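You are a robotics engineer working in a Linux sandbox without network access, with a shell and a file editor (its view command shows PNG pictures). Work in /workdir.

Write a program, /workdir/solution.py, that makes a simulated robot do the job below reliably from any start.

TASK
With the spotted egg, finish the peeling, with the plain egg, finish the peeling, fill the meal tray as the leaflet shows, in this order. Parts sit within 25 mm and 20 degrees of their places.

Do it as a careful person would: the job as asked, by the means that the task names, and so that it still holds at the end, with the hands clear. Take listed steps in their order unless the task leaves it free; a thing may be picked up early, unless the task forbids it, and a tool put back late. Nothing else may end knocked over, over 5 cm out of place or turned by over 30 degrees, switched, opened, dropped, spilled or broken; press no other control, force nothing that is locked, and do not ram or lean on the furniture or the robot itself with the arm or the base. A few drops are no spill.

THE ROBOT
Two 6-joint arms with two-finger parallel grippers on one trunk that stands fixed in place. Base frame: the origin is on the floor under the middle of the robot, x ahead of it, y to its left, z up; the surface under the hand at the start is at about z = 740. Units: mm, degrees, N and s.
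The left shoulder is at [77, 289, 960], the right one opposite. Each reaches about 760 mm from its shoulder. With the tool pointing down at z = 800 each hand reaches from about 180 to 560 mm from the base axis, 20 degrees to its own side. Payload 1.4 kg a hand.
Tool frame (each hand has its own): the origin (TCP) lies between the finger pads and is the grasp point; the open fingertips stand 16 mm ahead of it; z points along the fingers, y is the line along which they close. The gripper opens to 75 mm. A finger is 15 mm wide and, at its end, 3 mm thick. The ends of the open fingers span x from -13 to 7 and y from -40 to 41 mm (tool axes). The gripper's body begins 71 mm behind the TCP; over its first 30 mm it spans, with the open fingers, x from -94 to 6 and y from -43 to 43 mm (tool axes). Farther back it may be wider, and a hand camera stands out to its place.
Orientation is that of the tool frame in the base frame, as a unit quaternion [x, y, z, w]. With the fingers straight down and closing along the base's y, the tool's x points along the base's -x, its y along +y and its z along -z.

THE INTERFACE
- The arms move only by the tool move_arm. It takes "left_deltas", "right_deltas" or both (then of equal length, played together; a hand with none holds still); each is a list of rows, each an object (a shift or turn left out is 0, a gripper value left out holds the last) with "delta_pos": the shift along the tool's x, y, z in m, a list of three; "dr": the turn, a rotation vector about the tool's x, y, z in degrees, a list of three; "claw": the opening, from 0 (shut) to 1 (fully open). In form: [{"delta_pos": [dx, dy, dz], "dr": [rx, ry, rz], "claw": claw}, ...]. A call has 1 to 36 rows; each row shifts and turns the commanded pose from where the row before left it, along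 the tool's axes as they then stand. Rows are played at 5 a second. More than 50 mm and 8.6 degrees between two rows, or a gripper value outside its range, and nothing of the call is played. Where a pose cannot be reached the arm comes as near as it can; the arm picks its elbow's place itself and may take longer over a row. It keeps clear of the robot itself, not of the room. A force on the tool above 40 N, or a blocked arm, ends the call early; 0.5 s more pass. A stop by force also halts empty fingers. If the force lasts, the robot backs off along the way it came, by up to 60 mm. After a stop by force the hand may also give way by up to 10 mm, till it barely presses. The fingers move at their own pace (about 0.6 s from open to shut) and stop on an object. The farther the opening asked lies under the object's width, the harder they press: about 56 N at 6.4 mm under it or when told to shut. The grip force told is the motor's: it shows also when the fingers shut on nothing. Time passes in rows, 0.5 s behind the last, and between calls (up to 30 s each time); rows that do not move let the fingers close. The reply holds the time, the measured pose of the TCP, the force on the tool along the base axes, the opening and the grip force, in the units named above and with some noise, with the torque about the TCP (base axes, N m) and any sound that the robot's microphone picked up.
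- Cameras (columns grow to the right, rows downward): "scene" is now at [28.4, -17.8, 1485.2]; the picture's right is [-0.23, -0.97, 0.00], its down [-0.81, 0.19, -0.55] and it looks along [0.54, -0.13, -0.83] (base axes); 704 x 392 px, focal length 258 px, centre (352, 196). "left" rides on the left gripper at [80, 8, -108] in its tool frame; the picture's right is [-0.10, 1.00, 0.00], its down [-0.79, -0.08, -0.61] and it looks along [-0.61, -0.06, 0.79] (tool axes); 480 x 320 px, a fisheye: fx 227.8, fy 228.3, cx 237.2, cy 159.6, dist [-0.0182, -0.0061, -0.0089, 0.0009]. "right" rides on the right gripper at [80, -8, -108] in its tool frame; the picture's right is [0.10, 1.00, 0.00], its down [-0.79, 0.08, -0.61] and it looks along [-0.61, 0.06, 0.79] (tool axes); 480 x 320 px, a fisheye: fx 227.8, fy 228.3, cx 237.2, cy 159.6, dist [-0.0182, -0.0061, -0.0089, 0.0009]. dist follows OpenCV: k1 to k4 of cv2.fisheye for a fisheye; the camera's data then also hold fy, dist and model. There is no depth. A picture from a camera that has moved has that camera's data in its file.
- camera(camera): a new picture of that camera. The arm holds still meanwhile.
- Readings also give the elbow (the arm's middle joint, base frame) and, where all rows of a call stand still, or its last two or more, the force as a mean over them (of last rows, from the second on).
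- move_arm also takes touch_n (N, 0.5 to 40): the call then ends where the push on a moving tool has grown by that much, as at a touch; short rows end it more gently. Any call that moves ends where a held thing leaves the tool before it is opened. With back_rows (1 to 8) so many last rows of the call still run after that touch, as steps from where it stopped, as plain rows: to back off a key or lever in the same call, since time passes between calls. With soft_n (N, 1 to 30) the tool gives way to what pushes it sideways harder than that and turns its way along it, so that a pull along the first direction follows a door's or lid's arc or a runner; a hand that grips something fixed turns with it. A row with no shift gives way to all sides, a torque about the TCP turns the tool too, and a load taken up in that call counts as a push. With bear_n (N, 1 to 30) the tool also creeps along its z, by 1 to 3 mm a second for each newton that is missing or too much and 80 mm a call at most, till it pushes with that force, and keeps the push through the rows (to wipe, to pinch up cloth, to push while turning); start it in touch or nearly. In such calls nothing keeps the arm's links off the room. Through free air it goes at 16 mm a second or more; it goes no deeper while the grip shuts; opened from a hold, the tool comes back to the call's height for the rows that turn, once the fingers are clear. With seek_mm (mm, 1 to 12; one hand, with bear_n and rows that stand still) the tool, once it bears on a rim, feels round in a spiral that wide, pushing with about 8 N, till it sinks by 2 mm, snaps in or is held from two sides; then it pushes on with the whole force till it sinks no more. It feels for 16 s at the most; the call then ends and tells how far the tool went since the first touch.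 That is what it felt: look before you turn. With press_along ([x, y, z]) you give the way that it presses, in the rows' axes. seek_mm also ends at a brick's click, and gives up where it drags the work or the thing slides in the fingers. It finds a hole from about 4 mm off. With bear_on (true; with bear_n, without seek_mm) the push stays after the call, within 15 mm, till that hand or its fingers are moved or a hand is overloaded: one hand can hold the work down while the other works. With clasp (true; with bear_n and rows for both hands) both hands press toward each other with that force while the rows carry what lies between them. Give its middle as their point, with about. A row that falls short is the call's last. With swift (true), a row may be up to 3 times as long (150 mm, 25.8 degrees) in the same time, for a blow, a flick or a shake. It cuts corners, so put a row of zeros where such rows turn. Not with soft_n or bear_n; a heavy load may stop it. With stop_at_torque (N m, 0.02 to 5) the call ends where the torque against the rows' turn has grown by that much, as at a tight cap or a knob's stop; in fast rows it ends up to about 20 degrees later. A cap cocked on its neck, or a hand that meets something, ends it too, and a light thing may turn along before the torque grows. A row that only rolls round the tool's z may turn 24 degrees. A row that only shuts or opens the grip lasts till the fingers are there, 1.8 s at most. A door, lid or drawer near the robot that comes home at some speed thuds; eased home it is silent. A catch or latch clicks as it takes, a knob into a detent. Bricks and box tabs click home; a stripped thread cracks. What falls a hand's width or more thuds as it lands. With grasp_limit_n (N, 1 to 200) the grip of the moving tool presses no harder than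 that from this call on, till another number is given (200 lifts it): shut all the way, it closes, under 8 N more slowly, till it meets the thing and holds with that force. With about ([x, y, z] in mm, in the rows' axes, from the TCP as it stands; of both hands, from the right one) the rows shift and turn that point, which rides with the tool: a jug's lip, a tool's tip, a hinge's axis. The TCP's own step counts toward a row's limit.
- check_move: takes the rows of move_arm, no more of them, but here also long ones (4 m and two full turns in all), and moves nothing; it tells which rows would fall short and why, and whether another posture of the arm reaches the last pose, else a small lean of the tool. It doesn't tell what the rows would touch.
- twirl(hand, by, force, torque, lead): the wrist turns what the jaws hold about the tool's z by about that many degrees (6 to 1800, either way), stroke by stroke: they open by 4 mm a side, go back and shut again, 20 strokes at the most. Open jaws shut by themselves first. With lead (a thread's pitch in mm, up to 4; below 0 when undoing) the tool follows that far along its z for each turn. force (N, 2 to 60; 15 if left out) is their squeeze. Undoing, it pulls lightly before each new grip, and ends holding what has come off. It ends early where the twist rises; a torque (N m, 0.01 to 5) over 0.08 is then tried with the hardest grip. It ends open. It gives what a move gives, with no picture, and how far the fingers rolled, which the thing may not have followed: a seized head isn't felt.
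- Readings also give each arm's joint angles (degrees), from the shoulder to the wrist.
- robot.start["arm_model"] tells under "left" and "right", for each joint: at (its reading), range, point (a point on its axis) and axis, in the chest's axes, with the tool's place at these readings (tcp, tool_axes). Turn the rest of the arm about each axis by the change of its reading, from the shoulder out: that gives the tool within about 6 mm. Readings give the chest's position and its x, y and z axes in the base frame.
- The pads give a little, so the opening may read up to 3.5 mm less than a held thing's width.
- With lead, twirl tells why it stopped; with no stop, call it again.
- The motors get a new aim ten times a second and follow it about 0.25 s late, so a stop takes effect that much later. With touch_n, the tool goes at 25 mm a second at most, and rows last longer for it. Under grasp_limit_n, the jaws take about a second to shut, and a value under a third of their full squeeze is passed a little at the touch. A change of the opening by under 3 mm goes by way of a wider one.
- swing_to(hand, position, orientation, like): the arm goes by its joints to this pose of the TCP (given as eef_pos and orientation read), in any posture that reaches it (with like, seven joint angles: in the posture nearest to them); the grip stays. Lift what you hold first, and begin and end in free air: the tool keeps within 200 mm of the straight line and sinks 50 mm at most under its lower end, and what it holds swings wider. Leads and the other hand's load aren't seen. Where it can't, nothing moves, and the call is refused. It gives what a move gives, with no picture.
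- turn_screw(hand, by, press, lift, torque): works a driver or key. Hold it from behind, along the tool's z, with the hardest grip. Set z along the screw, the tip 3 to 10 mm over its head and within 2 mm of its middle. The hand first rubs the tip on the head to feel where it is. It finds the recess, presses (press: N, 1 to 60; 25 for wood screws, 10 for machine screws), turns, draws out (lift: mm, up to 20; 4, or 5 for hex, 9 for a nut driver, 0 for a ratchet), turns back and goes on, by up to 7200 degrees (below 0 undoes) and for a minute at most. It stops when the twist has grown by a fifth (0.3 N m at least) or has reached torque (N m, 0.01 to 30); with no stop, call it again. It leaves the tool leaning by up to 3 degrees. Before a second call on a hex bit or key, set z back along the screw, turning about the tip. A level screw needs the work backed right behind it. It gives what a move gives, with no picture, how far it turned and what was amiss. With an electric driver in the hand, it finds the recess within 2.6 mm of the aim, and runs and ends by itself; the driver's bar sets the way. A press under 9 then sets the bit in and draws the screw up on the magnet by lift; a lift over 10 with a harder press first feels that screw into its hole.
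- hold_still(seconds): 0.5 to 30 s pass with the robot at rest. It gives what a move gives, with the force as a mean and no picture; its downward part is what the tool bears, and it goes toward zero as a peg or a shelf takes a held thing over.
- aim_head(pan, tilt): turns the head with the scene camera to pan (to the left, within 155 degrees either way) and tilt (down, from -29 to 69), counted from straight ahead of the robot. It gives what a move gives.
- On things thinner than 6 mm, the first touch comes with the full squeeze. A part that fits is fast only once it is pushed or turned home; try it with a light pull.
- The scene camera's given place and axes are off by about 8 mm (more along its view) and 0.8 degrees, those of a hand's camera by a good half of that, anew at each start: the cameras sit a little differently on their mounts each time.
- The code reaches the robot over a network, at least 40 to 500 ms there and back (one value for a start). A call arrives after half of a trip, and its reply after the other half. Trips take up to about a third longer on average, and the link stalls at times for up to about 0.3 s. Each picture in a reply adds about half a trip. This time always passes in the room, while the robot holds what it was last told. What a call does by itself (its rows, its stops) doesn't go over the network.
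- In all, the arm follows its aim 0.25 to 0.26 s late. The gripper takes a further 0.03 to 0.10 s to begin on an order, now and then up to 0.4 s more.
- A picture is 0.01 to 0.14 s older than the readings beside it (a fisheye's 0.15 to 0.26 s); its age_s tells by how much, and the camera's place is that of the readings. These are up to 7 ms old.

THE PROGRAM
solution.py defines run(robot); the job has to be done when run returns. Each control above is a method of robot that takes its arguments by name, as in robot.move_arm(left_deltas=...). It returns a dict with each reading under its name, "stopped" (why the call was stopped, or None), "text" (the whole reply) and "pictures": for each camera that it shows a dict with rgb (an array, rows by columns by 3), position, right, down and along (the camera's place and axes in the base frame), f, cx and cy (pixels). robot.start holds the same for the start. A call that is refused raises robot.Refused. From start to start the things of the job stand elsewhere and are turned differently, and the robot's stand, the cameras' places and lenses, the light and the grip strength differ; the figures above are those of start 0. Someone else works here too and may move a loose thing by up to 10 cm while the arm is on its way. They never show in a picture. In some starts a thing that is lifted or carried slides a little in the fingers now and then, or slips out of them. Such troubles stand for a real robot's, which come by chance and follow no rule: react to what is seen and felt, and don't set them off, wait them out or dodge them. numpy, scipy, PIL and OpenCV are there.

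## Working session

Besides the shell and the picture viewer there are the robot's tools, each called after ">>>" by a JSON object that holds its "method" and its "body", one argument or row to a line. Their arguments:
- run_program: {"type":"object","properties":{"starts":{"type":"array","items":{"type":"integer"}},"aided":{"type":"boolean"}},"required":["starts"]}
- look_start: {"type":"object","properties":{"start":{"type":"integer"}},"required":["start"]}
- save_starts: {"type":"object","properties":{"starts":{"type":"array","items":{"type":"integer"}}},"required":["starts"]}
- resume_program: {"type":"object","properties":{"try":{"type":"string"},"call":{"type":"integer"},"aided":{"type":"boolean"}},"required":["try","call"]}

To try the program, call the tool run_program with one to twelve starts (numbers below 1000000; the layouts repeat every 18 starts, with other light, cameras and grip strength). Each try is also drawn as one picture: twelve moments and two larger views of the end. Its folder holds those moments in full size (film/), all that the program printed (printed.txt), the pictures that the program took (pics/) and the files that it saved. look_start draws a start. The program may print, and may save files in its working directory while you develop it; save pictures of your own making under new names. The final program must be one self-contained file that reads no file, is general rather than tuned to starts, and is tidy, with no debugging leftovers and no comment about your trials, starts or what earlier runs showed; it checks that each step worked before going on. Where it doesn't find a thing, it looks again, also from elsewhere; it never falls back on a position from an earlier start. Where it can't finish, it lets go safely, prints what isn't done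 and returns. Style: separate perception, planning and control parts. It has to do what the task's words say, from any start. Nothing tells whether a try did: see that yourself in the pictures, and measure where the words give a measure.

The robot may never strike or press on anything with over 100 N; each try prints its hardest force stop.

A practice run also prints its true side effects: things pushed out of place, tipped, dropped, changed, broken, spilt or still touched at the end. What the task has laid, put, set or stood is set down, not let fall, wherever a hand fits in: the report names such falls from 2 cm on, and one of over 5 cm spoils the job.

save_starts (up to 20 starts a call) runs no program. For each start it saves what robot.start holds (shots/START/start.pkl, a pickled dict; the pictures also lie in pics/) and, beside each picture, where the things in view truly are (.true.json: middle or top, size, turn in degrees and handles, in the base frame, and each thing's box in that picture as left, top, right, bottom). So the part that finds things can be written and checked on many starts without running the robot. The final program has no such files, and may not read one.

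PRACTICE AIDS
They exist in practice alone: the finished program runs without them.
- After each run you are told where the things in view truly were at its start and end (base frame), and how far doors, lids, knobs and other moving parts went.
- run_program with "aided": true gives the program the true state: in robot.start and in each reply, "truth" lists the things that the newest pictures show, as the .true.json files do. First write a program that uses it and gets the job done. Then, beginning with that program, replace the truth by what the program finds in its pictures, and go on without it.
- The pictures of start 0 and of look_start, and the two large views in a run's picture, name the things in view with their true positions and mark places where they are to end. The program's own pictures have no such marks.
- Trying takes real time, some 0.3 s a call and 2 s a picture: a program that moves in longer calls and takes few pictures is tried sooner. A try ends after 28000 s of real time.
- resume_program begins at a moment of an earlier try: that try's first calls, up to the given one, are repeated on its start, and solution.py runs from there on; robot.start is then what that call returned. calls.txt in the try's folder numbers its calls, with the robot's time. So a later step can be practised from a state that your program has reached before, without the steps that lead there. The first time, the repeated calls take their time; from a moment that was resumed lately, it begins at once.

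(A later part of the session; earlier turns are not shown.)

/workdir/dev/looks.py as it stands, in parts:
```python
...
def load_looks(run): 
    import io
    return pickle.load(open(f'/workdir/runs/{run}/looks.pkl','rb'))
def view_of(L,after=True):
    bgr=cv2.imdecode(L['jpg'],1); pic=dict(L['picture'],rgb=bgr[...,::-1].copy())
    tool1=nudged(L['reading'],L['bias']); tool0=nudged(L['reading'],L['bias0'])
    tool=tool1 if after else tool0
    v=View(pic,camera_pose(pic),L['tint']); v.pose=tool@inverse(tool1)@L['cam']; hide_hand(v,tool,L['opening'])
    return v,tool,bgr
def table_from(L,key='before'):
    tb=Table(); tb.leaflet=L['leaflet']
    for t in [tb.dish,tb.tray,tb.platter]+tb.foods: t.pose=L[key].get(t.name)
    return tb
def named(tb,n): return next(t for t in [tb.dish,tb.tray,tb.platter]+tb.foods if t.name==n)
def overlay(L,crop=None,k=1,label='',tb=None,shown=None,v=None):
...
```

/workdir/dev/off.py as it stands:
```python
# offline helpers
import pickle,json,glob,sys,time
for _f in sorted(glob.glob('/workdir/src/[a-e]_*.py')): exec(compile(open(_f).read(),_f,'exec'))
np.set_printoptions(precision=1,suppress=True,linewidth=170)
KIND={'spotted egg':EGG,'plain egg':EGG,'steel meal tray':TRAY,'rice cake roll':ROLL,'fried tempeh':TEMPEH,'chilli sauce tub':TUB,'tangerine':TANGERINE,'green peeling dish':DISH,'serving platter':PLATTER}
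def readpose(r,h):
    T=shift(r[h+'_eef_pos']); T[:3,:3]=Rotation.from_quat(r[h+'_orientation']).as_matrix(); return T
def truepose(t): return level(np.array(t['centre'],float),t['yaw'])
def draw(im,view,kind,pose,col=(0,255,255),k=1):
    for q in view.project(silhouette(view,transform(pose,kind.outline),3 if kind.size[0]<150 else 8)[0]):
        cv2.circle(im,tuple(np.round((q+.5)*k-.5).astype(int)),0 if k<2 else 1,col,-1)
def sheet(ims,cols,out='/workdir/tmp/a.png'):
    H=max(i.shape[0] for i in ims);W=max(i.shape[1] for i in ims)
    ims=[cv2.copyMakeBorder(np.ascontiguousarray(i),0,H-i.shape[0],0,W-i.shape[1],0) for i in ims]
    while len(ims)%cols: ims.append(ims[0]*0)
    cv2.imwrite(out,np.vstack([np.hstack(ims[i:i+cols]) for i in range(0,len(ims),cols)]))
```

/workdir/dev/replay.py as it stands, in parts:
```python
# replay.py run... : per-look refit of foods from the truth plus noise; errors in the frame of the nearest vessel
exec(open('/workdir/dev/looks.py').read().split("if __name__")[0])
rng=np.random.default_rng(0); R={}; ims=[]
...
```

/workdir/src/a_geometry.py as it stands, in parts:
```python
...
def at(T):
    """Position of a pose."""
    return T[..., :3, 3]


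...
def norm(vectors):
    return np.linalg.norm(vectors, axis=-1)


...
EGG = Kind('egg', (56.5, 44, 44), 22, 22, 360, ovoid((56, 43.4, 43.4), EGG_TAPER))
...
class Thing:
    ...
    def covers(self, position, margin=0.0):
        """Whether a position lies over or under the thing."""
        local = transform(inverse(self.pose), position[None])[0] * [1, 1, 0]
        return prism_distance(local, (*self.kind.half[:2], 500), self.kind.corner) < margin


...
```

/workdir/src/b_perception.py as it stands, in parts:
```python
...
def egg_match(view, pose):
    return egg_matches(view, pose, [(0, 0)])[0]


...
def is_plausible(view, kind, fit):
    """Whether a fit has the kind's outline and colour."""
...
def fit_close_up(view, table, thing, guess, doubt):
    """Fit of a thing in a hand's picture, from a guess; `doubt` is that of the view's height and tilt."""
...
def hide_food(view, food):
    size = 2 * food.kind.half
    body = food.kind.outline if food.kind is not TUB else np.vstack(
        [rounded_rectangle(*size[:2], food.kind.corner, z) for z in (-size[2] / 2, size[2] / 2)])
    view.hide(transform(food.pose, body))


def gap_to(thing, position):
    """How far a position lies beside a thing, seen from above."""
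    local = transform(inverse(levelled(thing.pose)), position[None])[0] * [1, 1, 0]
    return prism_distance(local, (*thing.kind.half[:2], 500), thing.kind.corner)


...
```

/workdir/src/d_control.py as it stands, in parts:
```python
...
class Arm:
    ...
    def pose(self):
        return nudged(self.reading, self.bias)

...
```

>>> {"method": "run_program", "body": {
  "starts": [0,8,13,14],
  "aided": true
}}

```text
start 0: the program ran to its end; ended at 3920 s after 2007 calls; force stops 0; side effects: none; picture: runs/023_start0/film.png
truly, at the start (base frame, mm): spotted egg middle [540.0, 220.0, 765.0], turned -16.0 degrees; plain egg middle [535.0, 138.0, 765.0], turned 9.0 degrees; steel meal tray middle [449.0, -105.0, 753.0], turned 2.0 degrees; rice cake roll middle [680.0, -426.0, 762.0], turned -93.0 degrees; rice cake roll middle [612.0, -422.0, 762.0], turned -93.0 degrees; fried tempeh middle [542.0, -378.0, 753.0], turned -88.0 degrees; chilli sauce tub middle [338.0, -320.0, 754.0], turned 16.0 degrees; tangerine middle [468.0, -394.0, 767.0], turned -93.0 degrees; green peeling dish middle [540.0, 180.0, 755.0], turned -90.0 degrees; serving platter middle [575.0, -420.0, 747.0], turned -93.0 degrees
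truly, at the end (base frame, mm): spotted egg middle [343.0, -40.0, 766.0], turned -95.0 degrees; plain egg middle [394.0, -47.0, 765.0], turned 85.0 degrees; steel meal tray middle [452.0, -105.0, 753.0], turned 2.0 degrees; rice cake roll middle [647.0, -391.0, 762.0], turned -93.0 degrees; rice cake roll middle [403.0, -166.0, 762.0], turned 177.0 degrees; fried tempeh middle [532.0, -377.0, 753.0], turned -93.0 degrees; chilli sauce tub middle [470.0, -45.0, 758.0], turned 127.0 degrees; tangerine middle [540.0, -43.0, 767.0], turned -103.0 degrees; serving platter middle [575.0, -420.0, 747.0], turned -93.0 degrees
otted egg is not where it was expected
Setback: the spotted egg is not where it was expected
Setback: the spotted egg is not where it was expected
Setback: the spotted egg is not where it was expected
Setback: the spotted egg is not where it was expected
Setback: the spotted egg is not where it was expected
Setback: the spotted egg is not where it was expected
Setback: the spotted egg is not where it was expected
Setback: the spotted egg is not where it was expected
Setback: the spotted egg is not where it was expected
Setback: the spotted egg is not where it was expected
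Setback: the spotted egg is not where it was expected
Setback: the spotted egg is not where it was expected
Setback: the spotted egg is not where it was expected
Setback: the spotted egg is not where it was expected
Setback: the spotted egg is not where it was expected
Setback: the tray is not where it was expected
Setback: the tray is not where it was expected
Setback: the tray is not where it was expected
Setback: the tray is not where it was expected
Setback: the tray is not where it was expected
Setback: the tray is not where it was expected
Setback: the tray is not where it was expected
Setback: the tray is not where it was expected
Setback: the tray is not where it was expected
Setback: the tray is not where it was expected
Setback: the tray is not where it was expected
Setback: the tray is not where it was expected
Setback: the tray is not where it was expected
Setback: the tray is not where it was expected
Setback: the tray is not where it was expected
Setback: the tray is not where it was expected
Setback: the tempeh is not where it was expected
Setback: the tempeh is not where it was expected
Setback: the tempeh is not where it was expected
Setback: the tempeh is not where it was expected
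Setback: the tempeh is not where it was expected
Setback: the tempeh is not where it was expected
Setback: the tempeh is not where it was expected
Setback: the tempeh is not where it was expected
Setback: the tempeh is not where it was expected
Setback: the tempeh is not where it was expected
Setback: the tempeh is not where it was expected
Setback: the tempeh is not where it was expected
Setback: the tempeh is not where it was expected
Setback: the tempeh is not where it was expected
Setback: the tempeh is not where it was expected
Setback: the tempeh is not where it was expected
Not done: the spotted egg is not in its place; the first roll is not in its place; the tempeh is not in its place.

start 8: the program ran to its end; ended at 1684 s after 825 calls; force stops 0; side effects: none; picture: runs/023_start8/film.png
truly, at the start (base frame, mm): spotted egg middle [540.0, 320.0, 765.0], turned -16.0 degrees; plain egg middle [535.0, 238.0, 765.0], turned 9.0 degrees; steel meal tray middle [547.0, 1.0, 753.0], turned -19.0 degrees; rice cake roll middle [797.0, -292.0, 758.0], turned 115.0 degrees; rice cake roll middle [602.0, -275.0, 762.0], turned -90.0 degrees; fried tempeh middle [278.0, -195.0, 749.0], turned 143.0 degrees; chilli sauce tub middle [485.0, -324.0, 758.0], turned -93.0 degrees; tangerine middle [457.0, -255.0, 767.0], turned -90.0 degrees; green peeling dish middle [540.0, 280.0, 755.0], turned -90.0 degrees; serving platter middle [565.0, -275.0, 747.0], turned -90.0 degrees
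truly, at the end (base frame, mm): spotted egg middle [468.0, 85.0, 765.0], turned 74.0 degrees; plain egg middle [523.0, 59.0, 766.0], turned 70.0 degrees; steel meal tray middle [547.0, 2.0, 753.0], turned -19.0 degrees; rice cake roll middle [470.0, -40.0, 762.0], turned 162.0 degrees; rice cake roll middle [487.0, -4.0, 762.0], turned -18.0 degrees; fried tempeh middle [609.0, -68.0, 753.0], turned 162.0 degrees; chilli sauce tub middle [591.0, 55.0, 758.0], turned -26.0 degrees; tangerine middle [650.0, 30.0, 767.0], turned -97.0 degrees; serving platter middle [356.0, -276.0, 747.0], turned -95.0 degrees; green peeling dish middle [538.0, 278.0, 755.0], turned -89.0 degrees
Setback: no way to get at the second roll
Setback: no way to get at the second roll
Setback: no way to get at the second roll
Setback: no way to get at the second roll
Setback: the tangerine is not where it was expected
Setback: the second roll is not where it was expected
Setback: the tangerine is not where it was expected
Setback: the plain egg is not where it was expected
Setback: the tray is not where it was expected
Setback: the tray is not where it was expected
Setback: the tray is not where it was expected
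Setback: the tray is not where it was expected
Setback: the tray is not where it was expected
Setback: the tray is not where it was expected
Setback: the tray is not where it was expected
Setback: the tray is not where it was expected
Setback: the tray is not where it was expected
Setback: the tray is not where it was expected
Setback: the tray is not where it was expected
Setback: the tray is not where it was expected
Setback: the tray is not where it was expected
Setback: the tray is not where it was expected
Setback: the tray is not where it was expected
Setback: the tray is not where it was expected
Setback: the second roll is not where it was expected
Setback: no way to get at the second roll
Setback: no way to get at the second roll
Setback: no way to get at the second roll
Setback: no way to get at the second roll
Setback: no way to get at the second roll
Both eggs are peeled and the tray is filled.

start 13: the program ran to its end; ended at 2708 s after 1024 calls; force stops 0; side effects: none; picture: runs/023_start13/film.png
truly, at the start (base frame, mm): spotted egg middle [540.0, 320.0, 765.0], turned -16.0 degrees; plain egg middle [535.0, 238.0, 765.0], turned 9.0 degrees; steel meal tray middle [515.0, 12.0, 753.0], turned -90.0 degrees; rice cake roll middle [800.0, -307.0, 758.0], turned 138.0 degrees; rice cake roll middle [538.0, -335.0, 762.0], turned 149.0 degrees; fried tempeh middle [568.0, -223.0, 753.0], turned -105.0 degrees; chilli sauce tub middle [702.0, 35.0, 754.0], turned -59.0 degrees; tangerine middle [446.0, -243.0, 767.0], turned -96.0 degrees; green peeling dish middle [540.0, 280.0, 755.0], turned -90.0 degrees; serving platter middle [551.0, -274.0, 747.0], turned -96.0 degrees
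truly, at the end (base frame, mm): spotted egg middle [576.0, 115.0, 765.0], turned -8.0 degrees; plain egg middle [575.0, 65.0, 765.0], turned -9.0 degrees; steel meal tray middle [515.0, 12.0, 753.0], turned -90.0 degrees; rice cake roll middle [449.0, 67.0, 762.0], turned -90.0 degrees; rice cake roll middle [489.0, 67.0, 762.0], turned -90.0 degrees; fried tempeh middle [468.0, -68.0, 753.0], turned -88.0 degrees; chilli sauce tub middle [570.0, -15.0, 758.0], turned 13.0 degrees; tangerine middle [569.0, -88.0, 767.0], turned -154.0 degrees; serving platter middle [386.0, -240.0, 747.0], turned -107.0 degrees; green peeling dish middle [548.0, 275.0, 755.0], turned -88.0 degrees
Setback: the right arm stopped: stopped in row 7 (right hand): the held thing left the tool; the commanded pose is now the measured one
Setback: no way to get at the second roll
Setback: no way to get at the second roll
Setback: no way to get at the second roll
Setback: the second roll is not where it was expected
Setback: the second roll is not where it was expected
Setback: the tray is not where it was expected
Setback: the tray is not where it was expected
Setback: the tray is not where it was expected
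Setback: the tray is not where it was expected
Setback: the tray is not where it was expected
Setback: the tray is not where it was expected
Setback: the tray is not where it was expected
Setback: the tray is not where it was expected
Setback: the tray is not where it was expected
Setback: the tray is not where it was expected
Setback: the tray is not where it was expected
Setback: the tray is not where it was expected
Setback: the tray is not where it was expected
Setback: the tray is not where it was expected
Setback: the tray is not where it was expected
Setback: the tray is not where it was expected
Setback: the second roll is not where it was expected
Setback: the second roll is not where it was expected
Setback: the tray is not where it was expected
Setback: the tray is not where it was expected
Setback: the tray is not where it was expected
Setback: the tray is not where it was expected
Setback: the tray is not where it was expected
Setback: the tray is not where it was expected
Setback: the tray is not where it was expected
Setback: the tray is not where it was expected
Setback: the tray is not where it was expected
Setback: the tray is not where it was expected
Setback: the tray is not where it was expected
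Setback: the tray is not where it was expected
Setback: the tray is not where it was expected
Setback: the tray is not where it was expected
Setback: the tray is not where it was expected
Setback: the tray is not where it was expected
Setback: the second roll is not where it was expected
Setback: the second roll is not where it was expected
Setback: no way to get at the second roll
Setback: no way to get at the second roll
Setback: no way to get at the second roll
Setback: no way to get at the second roll
Setback: no room to set the second roll down
Setback: the left arm stopped: stopped in row 5 (left hand): the held thing left the tool; the commanded pose is now the measured one
Both eggs are peeled and the tray is filled.

start 14: the program ran to its end; ended at 2699 s after 1195 calls; force stops 0; side effects: none; picture: runs/023_start14/film.png
truly, at the start (base frame, mm): spotted egg middle [540.0, 220.0, 765.0], turned -16.0 degrees; plain egg middle [535.0, 138.0, 765.0], turned 9.0 degrees; steel meal tray middle [483.0, -99.0, 753.0], turned -84.0 degrees; rice cake roll middle [602.0, -375.0, 762.0], turned -90.0 degrees; fried tempeh middle [343.0, -325.0, 749.0], turned 175.0 degrees; chilli sauce tub middle [259.0, -341.0, 754.0], turned -94.0 degrees; tangerine middle [457.0, -355.0, 767.0], turned -90.0 degrees; green peeling dish middle [540.0, 180.0, 755.0], turned -90.0 degrees; serving platter middle [565.0, -375.0, 747.0], turned -90.0 degrees
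truly, at the end (base frame, mm): spotted egg middle [530.0, 9.0, 765.0], turned 9.0 degrees; plain egg middle [532.0, -52.0, 766.0], turned -8.0 degrees; steel meal tray middle [482.0, -100.0, 753.0], turned -84.0 degrees; rice cake roll middle [807.0, -375.0, 758.0], turned -160.0 degrees; rice cake roll middle [445.0, -48.0, 762.0], turned -83.0 degrees; fried tempeh middle [445.0, -185.0, 753.0], turned -81.0 degrees; chilli sauce tub middle [540.0, -114.0, 758.0], turned -117.0 degrees; tangerine middle [550.0, -191.0, 767.0], turned 8.0 degrees; serving platter middle [565.0, -375.0, 747.0], turned -90.0 degrees
ck: the tray is not where it was expected
Setback: the tray is not where it was expected
Setback: the tray is not where it was expected
Setback: the tray is not where it was expected
Setback: the tray is not where it was expected
Setback: the tray is not where it was expected
Setback: the tray is not where it was expected
Setback: the tray is not where it was expected
Setback: the tray is not where it was expected
Setback: the tray is not where it was expected
Setback: the second roll is not where it was expected
Setback: the second roll is not where it was expected
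Setback: the second roll is not where it was expected
Setback: the second roll is not where it was expected
Setback: the plain egg is not where it was expected
Setback: the tray is not where it was expected
Setback: the tray is not where it was expected
Setback: the tray is not where it was expected
Setback: the tray is not where it was expected
Setback: the tray is not where it was expected
Setback: the tray is not where it was expected
Setback: the tray is not where it was expected
Setback: the tray is not where it was expected
Setback: the tray is not where it was expected
Setback: the tray is not where it was expected
Setback: the tray is not where it was expected
Setback: the tray is not where it was expected
Setback: the tray is not where it was expected
Setback: the tray is not where it was expected
Setback: the tray is not where it was expected
Setback: the tray is not where it was expected
Setback: the second roll is not where it was expected
Setback: the second roll is not where it was expected
Setback: the second roll is not where it was expected
Setback: the second roll is not where it was expected
Setback: the tray is not where it was expected
Setback: the tray is not where it was expected
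Setback: the tray is not where it was expected
Setback: the tray is not where it was expected
Setback: the tray is not where it was expected
Setback: the tray is not where it was expected
Setback: the tray is not where it was expected
Setback: the tray is not where it was expected
Setback: the tray is not where it was expected
Setback: the tray is not where it was expected
Setback: the tray is not where it was expected
Setback: the tray is not where it was expected
Setback: the tray is not where it was expected
Setback: the tray is not where it was expected
Setback: the tray is not where it was expected
Setback: the tray is not where it was expected
Not done: the second roll is not in its place.
```

```bash
cd /workdir && cat > dev/brief.sh <<'EOF'
#!/bin/sh
# brief.sh RUN : the outline of a trace
grep -E "SETBACK|SERVED|PEELED|DRAWN|end pics|Traceback|Error|>>" runs/$1/trace.txt | sed 's/is not where it was expected/lost/; s/the commanded pose.*//' | cut -c1-130 | awk '{k=$3$4$5$6$7; if(k==p){n++} else {if(n)print "   (+" n " more)"; n=0; print}; p=k} END{if(n)print "   (+" n " more)"}'
EOF
chmod +x dev/brief.sh; for s in 0 8 13 14; do echo "== $s"; dev/brief.sh 023_start$s; done
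```

```text
== 0
136 t187 SETBACK the spotted egg lost
142 t198 PEELED spotted egg True
285 t400 PEELED plain egg True
314 t459 SETBACK the spotted egg lost
   (+14 more)
450 t717 SERVED spotted egg [ 190.8 -304.5   37.5]
450 t717 SETBACK the spotted egg lost
463 t741 SETBACK the plain egg lost
505 t807 SETBACK the plain egg has moved
512 t818 SETBACK the plain egg lost
583 t920 SERVED plain egg [-8.1  6.2  4.4]
597 t948 DRAWN first roll True [ 646.6 -421.5  761.5] 88.08971614743737
   (+1 more)
607 t966 DRAWN first roll False [ 643.6 -390.8  761.5] 87.79021296603064
607 t966 SETBACK the first roll lost
613 t981 DRAWN first roll False [ 643.6 -390.8  761.5] 87.79021296603064
613 t981 SETBACK the first roll lost
618 t992 DRAWN first roll False [ 643.6 -390.8  761.5] 87.79021296603064
618 t992 SETBACK the first roll lost
623 t1002 DRAWN first roll False [ 643.6 -390.8  761.5] 87.79021296603064
623 t1002 SETBACK the first roll lost
628 t1012 DRAWN first roll False [ 643.6 -390.8  761.5] 87.79021296603064
628 t1012 SETBACK the first roll lost
633 t1022 DRAWN first roll False [ 643.6 -390.8  761.5] 87.79021296603064
633 t1022 SETBACK the first roll lost
638 t1033 DRAWN first roll False [ 643.6 -390.8  761.5] 87.79021296603064
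638 t1033 SETBACK the first roll lost
643 t1043 DRAWN first roll False [ 643.6 -390.8  761.5] 87.79021296603064
643 t1043 SETBACK the first roll lost
648 t1055 DRAWN first roll False [ 643.6 -390.8  761.5] 87.79021296603064
648 t1055 SETBACK the first roll lost
653 t1066 DRAWN first roll False [ 643.6 -390.8  761.5] 87.79021296603064
653 t1066 SETBACK the first roll lost
658 t1078 DRAWN first roll False [ 643.6 -390.8  761.5] 87.79021296603064
658 t1078 SETBACK the first roll lost
663 t1089 DRAWN first roll False [ 643.6 -390.8  761.5] 87.79021296603064
663 t1089 SETBACK the first roll lost
668 t1101 DRAWN first roll False [ 643.6 -390.8  761.5] 87.79021296603064
668 t1101 SETBACK the first roll lost
673 t1113 DRAWN first roll False [ 643.6 -390.8  761.5] 87.79021296603064
673 t1113 SERVED first roll [ 243.6 -273.9   83. ]
673 t1113 SETBACK the first roll lost
687 t1149 DRAWN second roll True [ 574.7 -412.5  761.5] 87.53259151587612
713 t1195 SERVED second roll [ 4.7  9.8 -4.5]
716 t1202 SETBACK the tempeh lost
   (+14 more)
851 t1457 SERVED tempeh [  19.4 -244.5   91.9]
851 t1457 SETBACK the tempeh lost
883 t1506 SERVED tub [ -1.2   3.  105.1]
911 t1550 SERVED tangerine [ -3.1   2.9 -15.2]
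914 t1553 SETBACK the spotted egg lost
   (+1 more)
932 t1592 SETBACK the first roll lost
941 t1610 SETBACK the spotted egg lost
   (+15 more)
1091 t2007 SERVED spotted egg [ 177.9 -320.4 -170. ]
1091 t2007 SETBACK the spotted egg lost
1097 t2017 SETBACK the tray lost
   (+14 more)
1172 t2118 SERVED first roll [ 249.3 -259.7   84.8]
1172 t2118 SETBACK the tray lost
1177 t2125 DRAWN tempeh False [ 544.5 -359.1  753.5] 90.1584744002494
1177 t2125 SETBACK the tempeh lost
1182 t2134 DRAWN tempeh False [ 544.5 -359.1  753.5] 90.1584744002494
1182 t2134 SETBACK the tempeh lost
1187 t2143 DRAWN tempeh False [ 544.5 -359.1  753.5] 90.1584744002494
1187 t2143 SETBACK the tempeh lost
1192 t2152 DRAWN tempeh False [ 544.5 -359.1  753.5] 90.1584744002494
1192 t2152 SETBACK the tempeh lost
1197 t2161 DRAWN tempeh False [ 544.5 -359.1  753.5] 90.1584744002494
1197 t2161 SETBACK the tempeh lost
1202 t2170 DRAWN tempeh False [ 544.5 -359.1  753.5] 90.1584744002494
1202 t2170 SETBACK the tempeh lost
1207 t2180 DRAWN tempeh False [ 544.5 -359.1  753.5] 90.1584744002494
1207 t2180 SETBACK the tempeh lost
1212 t2189 DRAWN tempeh False [ 544.5 -359.1  753.5] 90.1584744002494
1212 t2189 SETBACK the tempeh lost
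1217 t2199 DRAWN tempeh False [ 544.5 -359.1  753.5] 90.1584744002494
1217 t2199 SETBACK the tempeh lost
1222 t2208 DRAWN tempeh False [ 544.5 -359.1  753.5] 90.1584744002494
1222 t2208 SETBACK the tempeh lost
1227 t2218 DRAWN tempeh False [ 544.5 -359.1  753.5] 90.1584744002494
1227 t2218 SETBACK the tempeh lost
1232 t2228 DRAWN tempeh False [ 544.5 -359.1  753.5] 90.1584744002494
1232 t2228 SETBACK the tempeh lost
1237 t2237 DRAWN tempeh False [ 544.5 -359.1  753.5] 90.1584744002494
1237 t2237 SETBACK the tempeh lost
1242 t2246 DRAWN tempeh False [ 544.5 -359.1  753.5] 90.1584744002494
1242 t2246 SETBACK the tempeh lost
1247 t2256 DRAWN tempeh False [ 544.5 -359.1  753.5] 90.1584744002494
1247 t2256 SETBACK the tempeh lost
1252 t2265 DRAWN tempeh False [ 544.5 -359.1  753.5] 90.1584744002494
1252 t2265 SERVED tempeh [  11.7 -223.6   85.1]
1252 t2265 SETBACK the tempeh lost
1260 t2278 SETBACK the spotted egg lost
   (+1 more)
1278 t2314 SETBACK the first roll lost
1287 t2331 SETBACK the spotted egg lost
   (+15 more)
1434 t2785 SERVED spotted egg [ 175.4 -306.1  153.2]
1434 t2785 SETBACK the spotted egg lost
1440 t2794 SETBACK the tray lost
   (+14 more)
1515 t2897 SERVED first roll [ 252.7 -263.5   82.7]
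1515 t2897 SETBACK the tray lost
1523 t2910 SETBACK the tempeh lost
   (+14 more)
1658 t3163 SERVED tempeh [   0.2 -240.5   84.9]
1658 t3163 SETBACK the tempeh lost
1667 t3180 SETBACK the spotted egg lost
   (+1 more)
1685 t3218 SETBACK the first roll lost
1694 t3236 SETBACK the spotted egg lost
   (+15 more)
1841 t3656 SERVED spotted egg [ 174.8 -326.3  156.7]
1841 t3656 SETBACK the spotted egg lost
1847 t3668 SETBACK the tray lost
   (+14 more)
1922 t3771 SERVED first roll [ 249.4 -256.7   84.5]
1922 t3771 SETBACK the tray lost
1927 t3778 DRAWN tempeh False [ 540.  -357.8  753.5] 88.42406755669792
1927 t3778 SETBACK the tempeh lost
1932 t3786 DRAWN tempeh False [ 540.  -357.8  753.5] 88.42406755669792
1932 t3786 SETBACK the tempeh lost
1937 t3794 DRAWN tempeh False [ 540.  -357.8  753.5] 88.42406755669792
1937 t3794 SETBACK the tempeh lost
1942 t3802 DRAWN tempeh False [ 540.  -357.8  753.5] 88.42406755669792
1942 t3802 SETBACK the tempeh lost
1947 t3810 DRAWN tempeh False [ 540.  -357.8  753.5] 88.42406755669792
1947 t3810 SETBACK the tempeh lost
1952 t3818 DRAWN tempeh False [ 540.  -357.8  753.5] 88.42406755669792
1952 t3818 SETBACK the tempeh lost
1957 t3826 DRAWN tempeh False [ 540.  -357.8  753.5] 88.42406755669792
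1957 t3826 SETBACK the tempeh lost
1962 t3834 DRAWN tempeh False [ 540.  -357.8  753.5] 88.42406755669792
1962 t3834 SETBACK the tempeh lost
1967 t3844 DRAWN tempeh False [ 540.  -357.8  753.5] 88.42406755669792
1967 t3844 SETBACK the tempeh lost
1972 t3853 DRAWN tempeh False [ 540.  -357.8  753.5] 88.42406755669792
1972 t3853 SETBACK the tempeh lost
1977 t3862 DRAWN tempeh False [ 540.  -357.8  753.5] 88.42406755669792
1977 t3862 SETBACK the tempeh lost
1982 t3871 DRAWN tempeh False [ 540.  -357.8  753.5] 88.42406755669792
1982 t3871 SETBACK the tempeh lost
1987 t3881 DRAWN tempeh False [ 540.  -357.8  753.5] 88.42406755669792
1987 t3881 SETBACK the tempeh lost
1992 t3890 DRAWN tempeh False [ 540.  -357.8  753.5] 88.42406755669792
1992 t3890 SETBACK the tempeh lost
1997 t3900 DRAWN tempeh False [ 540.  -357.8  753.5] 88.42406755669792
1997 t3900 SETBACK the tempeh lost
2002 t3910 DRAWN tempeh False [ 540.  -357.8  753.5] 88.42406755669792
2002 t3910 SERVED tempeh [   7.2 -222.1   83.5]
2002 t3910 SETBACK the tempeh lost
2007 t3920 end pics 398 cpu 1345
== 8
115 t169 PEELED spotted egg True
246 t356 PEELED plain egg True
273 t398 SERVED spotted egg [-1.6 -2.2  0.9]
300 t482 SERVED plain egg [ 8.  -9.8 -3. ]
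323 t523 SERVED first roll [   0.3   -2.4 -179.7]
332 t545 DRAWN second roll True [ 770.6 -293.9  757.5] 112.62144713677908
   (+7 more)
412 t691 SETBACK no way to get at the second roll
426 t723 DRAWN second roll True [ 661.4 -288.8  757.5] 85.16107813857325
   (+1 more)
440 t747 SETBACK no way to get at the second roll
454 t774 DRAWN second roll True [ 634.4 -291.6  761.5] 86.68044499437633
458 t785 SETBACK no way to get at the second roll
471 t815 DRAWN second roll True [ 617.3 -294.2  761.5] 85.67631401497692
474 t820 SERVED second roll [ 149.7 -258.2  107.2]
474 t820 SETBACK no way to get at the second roll
525 t897 SERVED tempeh [   5.    -2.3 -179.2]
549 t933 SERVED tub [ 8.5  7.  89.8]
577 t994 SETBACK the tangerine lost
583 t1005 SERVED tangerine [ 2.3 -4.7 14.8]
586 t1012 SETBACK the second roll lost
595 t1032 SETBACK the tangerine lost
604 t1053 SETBACK the plain egg lost
613 t1072 SETBACK the tray lost
   (+14 more)
689 t1382 SERVED second roll [ 134.1 -259.5  109.1]
689 t1382 SETBACK the tray lost
697 t1411 SETBACK the second roll lost
709 t1439 SETBACK no way to get at the second roll
722 t1470 DRAWN second roll True [ 607.4 -299.7  757.5] 82.22820007520878
725 t1474 SETBACK no way to get at the second roll
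740 t1501 DRAWN second roll True [ 582.8 -303.3  761.5] 83.29793900220271
743 t1507 SETBACK no way to get at the second roll
755 t1531 DRAWN second roll True [ 566.  -299.9  757.5] 82.01442586841154
759 t1542 SETBACK no way to get at the second roll
773 t1569 DRAWN second roll True [ 543.6 -296.   757.5] 83.07179486124848
777 t1580 SETBACK no way to get at the second roll
791 t1612 DRAWN second roll True [ 517.7 -305.1  761.5] 82.34217471123065
820 t1662 SERVED second roll [  -2.2    5.7 -179.6]
825 t1684 end pics 140 cpu 559
== 13
128 t206 PEELED spotted egg True
268 t447 PEELED plain egg True
296 t496 SERVED spotted egg [ 3.6 -6.4 -3.2]
356 t639 SERVED plain egg [  5.5   9.2 -10.5]
381 t688 SERVED first roll [-4.6  3.   0.9]
391 t729 DRAWN second roll True [ 774.7 -308.5  757.5] 137.44369915224576
   (+7 more)
482 t984    >> ['stopped in row 7 (right hand): the held thing left the tool; 
482 t984 SETBACK the right arm stopped: stopped in row 7 (right hand): the held thing left the tool; 
500 t1038 DRAWN second roll True [ 639.3 -320.1  761.5] 76.4392849755537
503 t1063 SETBACK no way to get at the second roll
516 t1108 DRAWN second roll True [ 621.5 -321.3  757.5] 75.7051334552737
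519 t1114 SETBACK no way to get at the second roll
532 t1156 DRAWN second roll True [ 603.8 -322.4  757.5] 74.33345884002959
535 t1162 SETBACK no way to get at the second roll
548 t1205 DRAWN second roll True [ 593.7 -318.8  757.5] 73.82883520845331
548 t1205 SERVED second roll [ 151.9 -389.9  166.7]
573 t1244 SERVED tempeh [  -1.6    1.3 -178.7]
582 t1267 DRAWN tub True [676.5  26.9 754.5] 1.4247252683767752e-05
594 t1288 DRAWN tub True [661.9  16.7 754.5] 4.0882656417216426e-05
603 t1306 DRAWN tub True [651.1  -5.1 754.5] 3.4012317801423424e-06
613 t1323 DRAWN tub True [648.1 -27.7 754.5] -6.5398907393215035e-06
644 t1378 SERVED tub [ -0.1  -2.  164.9]
669 t1427 SERVED tangerine [-0.8  0.4 29.9]
673 t1440 SETBACK the second roll lost
   (+1 more)
691 t1482 SETBACK the tray lost
   (+14 more)
767 t1837 SERVED second roll [ 144.7 -392.8  167.9]
767 t1837 SETBACK the tray lost
775 t1868 SETBACK the second roll lost
   (+1 more)
793 t1910 SETBACK the tray lost
   (+14 more)
869 t2262 SERVED second roll [ 144.9 -391.5  167.4]
869 t2262 SETBACK the tray lost
877 t2293 SETBACK the second roll lost
   (+1 more)
905 t2381 DRAWN second roll True [ 580.6 -323.2  757.5] 73.744141224954
908 t2388 SETBACK no way to get at the second roll
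921 t2432 DRAWN second roll True [ 555.2 -320.8  761.5] 72.200826655321
924 t2441 SETBACK no way to get at the second roll
   (+1 more)
944 t2522 DRAWN second roll True [ 542.8 -329.5  757.5] 68.6398378573612
947 t2534 SETBACK no way to get at the second roll
990 t2637 SETBACK no room to set the second roll down
1017 t2693    >> ['stopped in row 5 (left hand): the held thing left the tool; 
1017 t2693 SETBACK the left arm stopped: stopped in row 5 (left hand): the held thing left the tool; 
1023 t2700 SERVED second roll [ 3.  -0.5 -0.2]
1024 t2708 end pics 173 cpu 1108
== 14
137 t212 PEELED spotted egg True
269 t413 SETBACK the fingers did not close on the plain egg
276 t421 SETBACK no way to get at the plain egg
282 t433 SETBACK the plain egg lost
   (+5 more)
512 t843 PEELED plain egg True
540 t895 SERVED spotted egg [ 0.4 -3.3 13.7]
569 t940 SERVED plain egg [  0.   -7.5 -14.4]
596 t988 SERVED first roll [  -7.9    1.2 -179.7]
596 t988 SETBACK the tray lost
   (+14 more)
672 t1274 SERVED second roll [ 402.9 -321.4   99.8]
672 t1274 SETBACK the tray lost
680 t1296 SETBACK the tempeh lost
   (+1 more)
721 t1356 SERVED tempeh [   0.1    1.  -179.9]
749 t1404 SERVED tub [-0.6  0.6 60. ]
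774 t1444 SERVED tangerine [  -0.4    0.3 -179.7]
777 t1450 SETBACK the second roll lost
   (+3 more)
828 t1577 SETBACK the hand did not come to rest over the spotted egg
831 t1583 SERVED spotted egg [ 7.8 -0.   9. ]
831 t1583 SETBACK the tray lost
   (+14 more)
907 t1867 SERVED second roll [ 404.7 -312.3  101.4]
907 t1867 SETBACK the tray lost
915 t1892 SETBACK the second roll lost
   (+3 more)
959 t1984 SETBACK the plain egg lost
966 t2001 SERVED plain egg [ -1.8 -11.5  -9.3]
966 t2001 SETBACK the tray lost
   (+14 more)
1041 t2220 SERVED second roll [ 402.  -313.   101.1]
1041 t2220 SETBACK the tray lost
1049 t2242 SETBACK the second roll lost
   (+3 more)
1114 t2369 SERVED spotted egg [4.4 6.1 0.9]
1114 t2369 SETBACK the tray lost
   (+14 more)
1190 t2679 SERVED second roll [ 401.5 -320.2   99.8]
1190 t2679 SETBACK the tray lost
1195 t2699 end pics 235 cpu 1105
```

```bash
cd /workdir && awk '$1>=100 && $1<=142 || $1>=283 && $1<=335' runs/023_start0/trace.txt | cut -c1-190 | grep -v "plan cpu\|area" | head -64; cat dev/looks.py
```

```text
101 t143 let go 58.6
103 t144 look#13 l[515, 224, 830](r461 c-93 l-18 t10) bias [-1.3  0.5  1.2] dish(-3,1,0;-1) spot(-1,-1,-1;5)~8 cpu0.7
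103 t144 RUB spotted egg [0. 0. 1.] up [ 0.  -0.2 10. ]
106 t147 look#14 l[523, 225, 823](r469 c-89 l-2 t1) bias [-1.3  0.8  0.3] dish(-1,2,0;-2) spot(1,1,-1;-1)~3 plai(-2,1,0;3)~-25 cpu0.7
110 t152 look#15 l[526, 227, 796](r471 c-95 l-1 t0) bias [-0.7  0.4  0.1] dish(-0,2,0;-2) spot(1,1,-1;-1)~3 cpu0.5
111 t154 down l[528, 227, 779](r473 c-95 l-1 t0) miss [ 1.2 -0.   1.1 -0.4 -0.2  0.1]
113 t157 grip 2 l[526, 227, 777](r472 c-95 l-1 t0) opening 44.2 force 1.1
119 t164 pressed 16.9 l[530, 227, 760](r475 c-95 l-1 t0) opening 46.6
124 t175 grip 2 l[529, 226, 780](r474 c-95 l-1 t0) opening 45.1 force 2.8
131 t182 pressed 13.0 l[532, 225, 770](r477 c-95 l-2 t1) opening 45.0
134 t186 let go 60.5
136 t187 look#16 l[533, 226, 832](r478 c-95 l-2 t1) bias [-2.4  0.5 -0.1] dish(1,1,0;-2) plai(-1,-0,0;3)~-26 MISSING spotted egg cpu0.7
136 t187 SETBACK the spotted egg is not where it was expected
139 t191 let go 85.0
142 t198 survey cpu0.7 spot(-5,21,-1;-6)~-16 leaflet [724.7  17.3   8.6]
142 t198 PEELED spotted egg True
283 t399 let go 59.7
285 t400 look#36 l[508, 153, 825](r471 c-81 l-5 t1) bias [-2.1  0.6  0.2] dish(1,-1,0;-2) plai(0,-4,-1;9)~-27 spot(2,-3,-1;11)~-28 cpu1.3
285 t400 RUB plain egg [ 0.   0.  -0.3] up [ 0.2 -3.5  9.4]
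285 t400 PEELED plain egg True
289 t413 look#37 r[406, -117, 871](r391 c0 l12 t1) bias [-3.7 -0.6  2.9] tray(-2,8,0;3) cpu0.4
293 t423 look#38 l[531, 203, 834](r480 c105 l-1 t1) bias [-1.2 -0.1  1.5] dish(-2,-4,0;-2) spot(-1,-3,-1;7)~-30 plai(-3,-3,-1;-3)~-27 cpu0.6
297 t428 look#39 l[529, 198, 805](r480 c102 l4 t0) bias [-0.5 -0.1  1.5] dish(-2,-4,0;-2) spot(-0,-2,-1;7)~-29 plai(-3,-2,-1;-1)~-27 cpu0.9
299 t432 down l[529, 200, 776](r479 c101 l5 t0) miss [ 0.3 -0.2  1.1  0.1  0.2 -0.1]
301 t436 grip 8 l[528, 200, 774](r478 c101 l5 t0) opening 44.0 force 6.6
306 t450 look#40 l[352, -46, 820](r452 c-34 l4 t-5) bias [-2.6  1.6 -0. ] tray(-5,-5,0;-2) held spot(-1,-6,-2;1)~-18 same cpu0.3
309 t454 down l[353, -53, 774](r458 c-40 l7 t-7) miss [ 1.2 -0.1  3.4 -0.  -0.3 -0.2]
312 t458 let go 59.5
314 t459 look#41 l[361, -53, 835](r463 c-40 l7 t-7) bias [-2.8  1.8 -0.1] tray(-3,-3,0;-1) MISSING spotted egg cpu1.0
314 t459 SETBACK the spotted egg is not where it was expected
317 t463 let go 84.9
320 t470 survey cpu1.1 spot(201,-291,1;31)~-4 leaflet [724.7  17.3   8.6]
323 t476 look#42 r[541, -338, 830](r482 c38 l0 t-10) bias [-4.6 -0.7  2.6] plat(6,0,0;3) tang(4,-5,0;0) seco(6,3,-0;4) MISSING spotted egg cpu1.4
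323 t476 SETBACK the spotted egg is not where it was expected
326 t481 let go 84.7
329 t486 survey cpu0.9 spot(191,-310,1;34)~-4 leaflet [724.7  17.3   8.6]
333 t492 look#43 r[519, -380, 831](r466 c-42 l-13 t19) bias [-2.2 -0.2  3.7] plat(-2,-5,0;3) tang(-3,-9,0;0) MISSING spotted egg cpu1.9
333 t492 SETBACK the spotted egg is not where it was expected
exec(open('/workdir/dev/off.py').read())
def load_looks(run): 
    import io
    return pickle.load(open(f'/workdir/runs/{run}/looks.pkl','rb'))
def view_of(L,after=True):
    bgr=cv2.imdecode(L['jpg'],1); pic=dict(L['picture'],rgb=bgr[...,::-1].copy())
    tool1=nudged(L['reading'],L['bias']); tool0=nudged(L['reading'],L['bias0'])
    tool=tool1 if after else tool0
    v=View(pic,camera_pose(pic),L['tint']); v.pose=tool@inverse(tool1)@L['cam']; hide_hand(v,tool,L['opening'])
    return v,tool,bgr
def table_from(L,key='before'):
    tb=Table(); tb.leaflet=L['leaflet']
    for t in [tb.dish,tb.tray,tb.platter]+tb.foods: t.pose=L[key].get(t.name)
    return tb
def named(tb,n): return next(t for t in [tb.dish,tb.tray,tb.platter]+tb.foods if t.name==n)
def overlay(L,crop=None,k=1,label='',tb=None,shown=None,v=None):
    v0,tool,bgr=view_of(L); v=v or v0; tb=tb or table_from(L,'after'); shown=L['shown'] if shown is None else shown
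    im=cv2.resize(bgr,None,fx=k,fy=k,interpolation=cv2.INTER_CUBIC)
    for t in tb.things:
        if gap_to(t,at(tool))<200:
            col=(0,255,255) if t.name in shown else (255,255,0) if t.name==L['held'] else (0,0,255)
            draw(im,v,t.kind,t.pose,col,k)
            if t.kind is EGG:
                P,N=on_egg(np.array([0,0,0,0.]),np.array([10,45,80,110.])); P=transform(t.pose,P); N=transform(attitude(t.pose),N)
                for q,n,p in zip(v.project(P),N,P):
                    if dot(n,at(v.pose)-p)>0: cv2.circle(im,tuple(np.round((q+.5)*k-.5).astype(int)),2,(255,0,0),-1)
    if crop is not None:
        c=v.project(at(named(tb,crop[0]).pose)); h=crop[1]
        im=cv2.copyMakeBorder(im,*[int(400*k)]*4,0); x,y=((c.clip(-100,600)+400)*k).astype(int); h=int(h*k); im=im[y-h:y+h,x-h:x+h].copy()
    cv2.putText(im,label,(3,14),0,.5,(255,255,255),1); return im
if __name__=='__main__' and len(sys.argv)>3 and sys.argv[0].endswith('looks.py'):
    Ls=load_looks(sys.argv[1]); cols=int(sys.argv[2]); k=float(sys.argv[3]); crop=None if sys.argv[4]=='-' else (sys.argv[4].split(':')[0],int(sys.argv[4].split(':')[1]))
    sheet([overlay(Ls[int(i)],crop,k,i) for i in sys.argv[5:]],cols)
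```

```bash
cd /workdir && python dev/looks.py 023_start0 3 0.9 - 16 39 40 41 42 45
```

```text
(no output)
```

View /workdir/tmp/a.png

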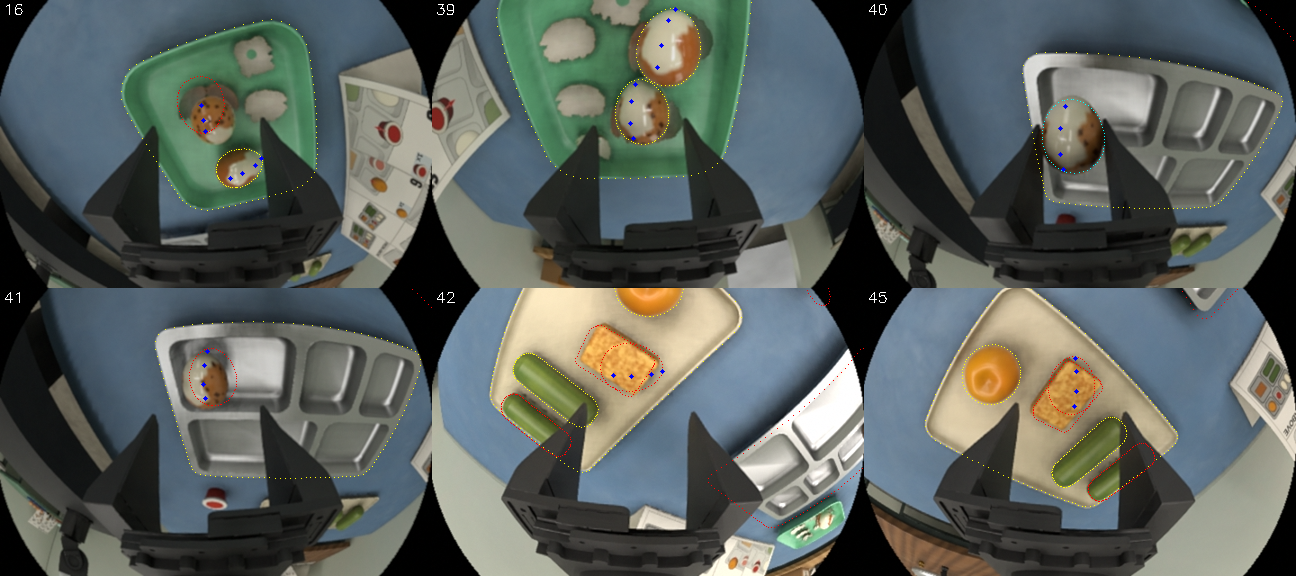

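```bash
cd /workdir && cat dev/replay.py; cat > dev/missed.py <<'EOF'
# missed.py RUN... : looks in which a wanted thing was not found although it truly lay near its expected place
exec(open('/workdir/dev/looks.py').read())
def truth_of(L,th):
    c=[t for t in L['truth'] or [] if KIND.get(t['name']) is th.kind]
    return min(c,key=lambda t:norm(np.subtract(t['centre'],at(th.pose)))) if c else None
for run in sys.argv[1:]:
    for i,L in enumerate(load_looks(run)):
        for n in L['wanted']:
            if n in L['shown']: continue
            tb=table_from(L,'after'); th=named(tb,n); t=truth_of(L,th); v,tool,_=view_of(L)
            if t is None or norm(np.subtract(t['centre'],at(th.pose)))>60 or gap_to(th,at(tool))>200: continue
            if L['held']: hide_food(v,named(tb,L['held']))
            f=fit_close_up(v,tb,th,th.pose,(.3,.3))
            print(run,i,n,'off',np.subtract(t['centre'],at(th.pose))[:2],'fit',(at(f.pose)-t['centre'])[:2],'agree %.2f vis %.2f'%(f.agreeing,f.visible),'match %.2f'%egg_match(v,f.pose) if th.kind is EGG else '',is_plausible(v,th.kind,f),'tray' if tb.tray.covers(at(th.pose)) else '')
EOF
python dev/missed.py 023_start0 023_start8 023_start13 023_start14 | awk '{k=$1$3$4; c[k]++; if(c[k]<=7) print}'
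```

```text
# replay.py run... : per-look refit of foods from the truth plus noise; errors in the frame of the nearest vessel
exec(open('/workdir/dev/looks.py').read().split("if __name__")[0])
rng=np.random.default_rng(0); R={}; ims=[]
kinds=sys.argv[1].split(',')
for run in sys.argv[2:]:
    for i,L in enumerate(load_looks(run)):
        ves=[n for n in L['shown'] if n in('dish','tray','platter')]
        if not ves or L['held'] or not L['truth']: continue
        v,tool,_=view_of(L); tb=table_from(L,'after'); V=named(tb,ves[0]); t=[t for t in L['truth'] if KIND.get(t['name']) is V.kind]
        if not t: continue
        F=V.pose@inverse(turned_like(truepose(t[0]),V.kind,V.pose)); F[2,3]=0
        for th in tb.foods:
            c=[t for t in L['truth'] if KIND.get(t['name']) is th.kind and (th.kind is not EGG or t['name']==th.name)]
            if not c or th.kind.name not in kinds: continue
            t=min(c,key=lambda t:norm(t['centre']-at(th.pose))); T=F@truepose(t)
            if gap_to(Thing('',th.kind,T),at(tool))>60 or share_in_view(v,Thing('',th.kind,T))<.6: continue
            roll=np.degrees(np.arctan2(th.pose[2,1],th.pose[2,2]))
            th.pose=nudged(T@turn(X,roll*(th.kind is EGG)),rng.normal(size=6)*[4,4,0,0,0,8])
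            t0=time.time(); f=fit_close_up(v,tb,th,th.pose,(.3,.3)); dt=time.time()-t0
            u=unit((at(T)-at(v.pose))*[1,1,0]); e=at(f.pose)-at(T); dy=wrap(yaw_of(f.pose)-yaw_of(T),th.kind.period or 1e-9)
            ok=is_plausible(v,th.kind,f); R.setdefault(th.kind.name,[]).append((dot(e,u),dot(e,np.cross(Z,u)),dy,f.agreeing,ok,dt))
            if not ok or norm(e[:2])>5 or abs(dy)>20:
                th.pose=f.pose; ims.append(overlay(L,(th.name,65),1.4,'%s:%d %.2f %d %d'%(run.split('t')[-1],i,f.agreeing,norm(e),dy),tb,[th.name]*int(ok)))
for k,r in R.items():
    r=np.array(r); print(k,len(r),'median',np.median(r,0)[:3],'p90',np.percentile(abs(r[:,:3]),90,0),'agree p5 %.2f ok %.2f t %.2f'%(np.percentile(r[:,3],5),r[:,4].mean(),r[:,5].mean()))
print(len(ims),'bad'); ims and sheet(ims[:28],7)
023_start0 16 spotted egg off [  4.8 -20.9] fit [2.9 9.1] agree 0.45 vis 1.00 match 0.32 False 
023_start0 41 spotted egg off [-6.7 -1.1] fit [-2.4 -3. ] agree 0.43 vis 1.00 match 0.41 False tray
023_start0 58 plain egg off [0.6 5. ] fit [-0.  -3.3] agree 0.34 vis 1.00 match 0.24 False 
023_start0 65 plain egg off [3.7 0.9] fit [-4.2 -3.8] agree 0.38 vis 0.95 match 0.31 False tray
023_start0 87 tempeh off [-12.2   5.1] fit [-0.3 -3.9] agree 0.33 vis 1.00  False 
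023_start0 88 tempeh off [-15.9   2.7] fit [1.7 1.1] agree 1.00 vis 1.00  True 
023_start0 89 tempeh off [-12.8   1.7] fit [-1.7 -0.7] agree 0.61 vis 1.00  False 
023_start0 90 tempeh off [-16.2   2.7] fit [1.8 1.1] agree 1.00 vis 1.00  True 
023_start0 91 tempeh off [-12.4   2.4] fit [ 0.2 -1.3] agree 0.32 vis 1.00  False 
023_start0 92 tempeh off [-16.1   2.6] fit [1.9 1.2] agree 1.00 vis 1.00  True 
023_start0 93 tempeh off [-12.9   2.1] fit [-1.5 -1. ] agree 0.56 vis 1.00  False 
023_start0 135 tangerine off [  3.2 -12.1] fit [ 6.2 17.7] agree 0.56 vis 0.39  False tray
023_start8 90 tangerine off [-1.5  4.7] fit [ 2.1 -2.6] agree 0.42 vis 1.00  False tray
023_start8 92 tangerine off [-2.1  2. ] fit [1.9 4.6] agree 0.59 vis 1.00  False tray
023_start8 93 plain egg off [-4.9 -9.2] fit [-0.7 13.3] agree 0.36 vis 0.85 match 0.40 False tray
023_start14 34 plain egg off [ 1.3 -0.3] fit [-1.7  0.1] agree 0.29 vis 1.00 match 0.41 False 
023_start14 35 plain egg off [ 1.1 -0.4] fit [-0.1 -5.3] agree 0.38 vis 1.00 match 0.51 False 
023_start14 36 plain egg off [ 1.6 -1.4] fit [ 0.2 -4.8] agree 0.33 vis 1.00 match 0.48 False 
023_start14 39 plain egg off [-0.8  0.4] fit [-0.3 -1.6] agree 0.41 vis 1.00 match 0.41 False 
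023_start14 40 plain egg off [0.9 1.5] fit [-2.6 14.4] agree 0.23 vis 1.00 match 0.30 False 
023_start14 43 plain egg off [1.3 1.6] fit [-1.2  1.8] agree 0.29 vis 1.00 match 0.42 False 
023_start14 64 tempeh off [-5.5 -1.7] fit [-1.6  1.6] agree 0.49 vis 1.00  False 
023_start14 65 tempeh off [-5.5 -1.7] fit [-1.1  1.5] agree 0.52 vis 1.00  False 
023_start14 95 plain egg off [1.1 7.7] fit [ 4.4 13.6] agree 0.07 vis 0.99 match 0.34 False tray
```

```bash
cd /workdir && cat > dev/pick.py <<'EOF'
# pick.py cols scale half RUN:id:name ... : crops round a thing, raw above and with the fit from its noted pose below
exec(open('/workdir/dev/looks.py').read())
cols,k,h=int(sys.argv[1]),float(sys.argv[2]),int(sys.argv[3]); ims=[]; C={}
for a in sys.argv[4:]:
    run,i,n=a.split(':'); run=run.replace('_','_start'); L=C.setdefault(run,load_looks(run))[int(i)]; tb=table_from(L,'after'); th=next(t for t in tb.things if t.name.startswith(n))
    v,tool,_=view_of(L); f=fit_close_up(v,tb,th,th.pose,(.3,.3)); th.pose=f.pose
    ims.append(overlay(L,(th.name,h),k,'%s %.2f'%(a[4:],f.agreeing),tb,[th.name]))
sheet(ims,cols)
EOF
python dev/pick.py 6 1.7 62 023_0:16:spot 023_0:41:spot 023_0:58:plain 023_0:65:plain 023_8:93:plain 023_14:34:plain 023_14:35:plain 023_14:36:plain 023_14:40:plain 023_14:43:plain 023_14:95:plain 023_0:87:temp 023_0:89:temp 023_14:64:temp 023_14:65:temp 023_0:135:tang 023_8:90:tang 023_8:92:tang
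```

```text
(no output)
```

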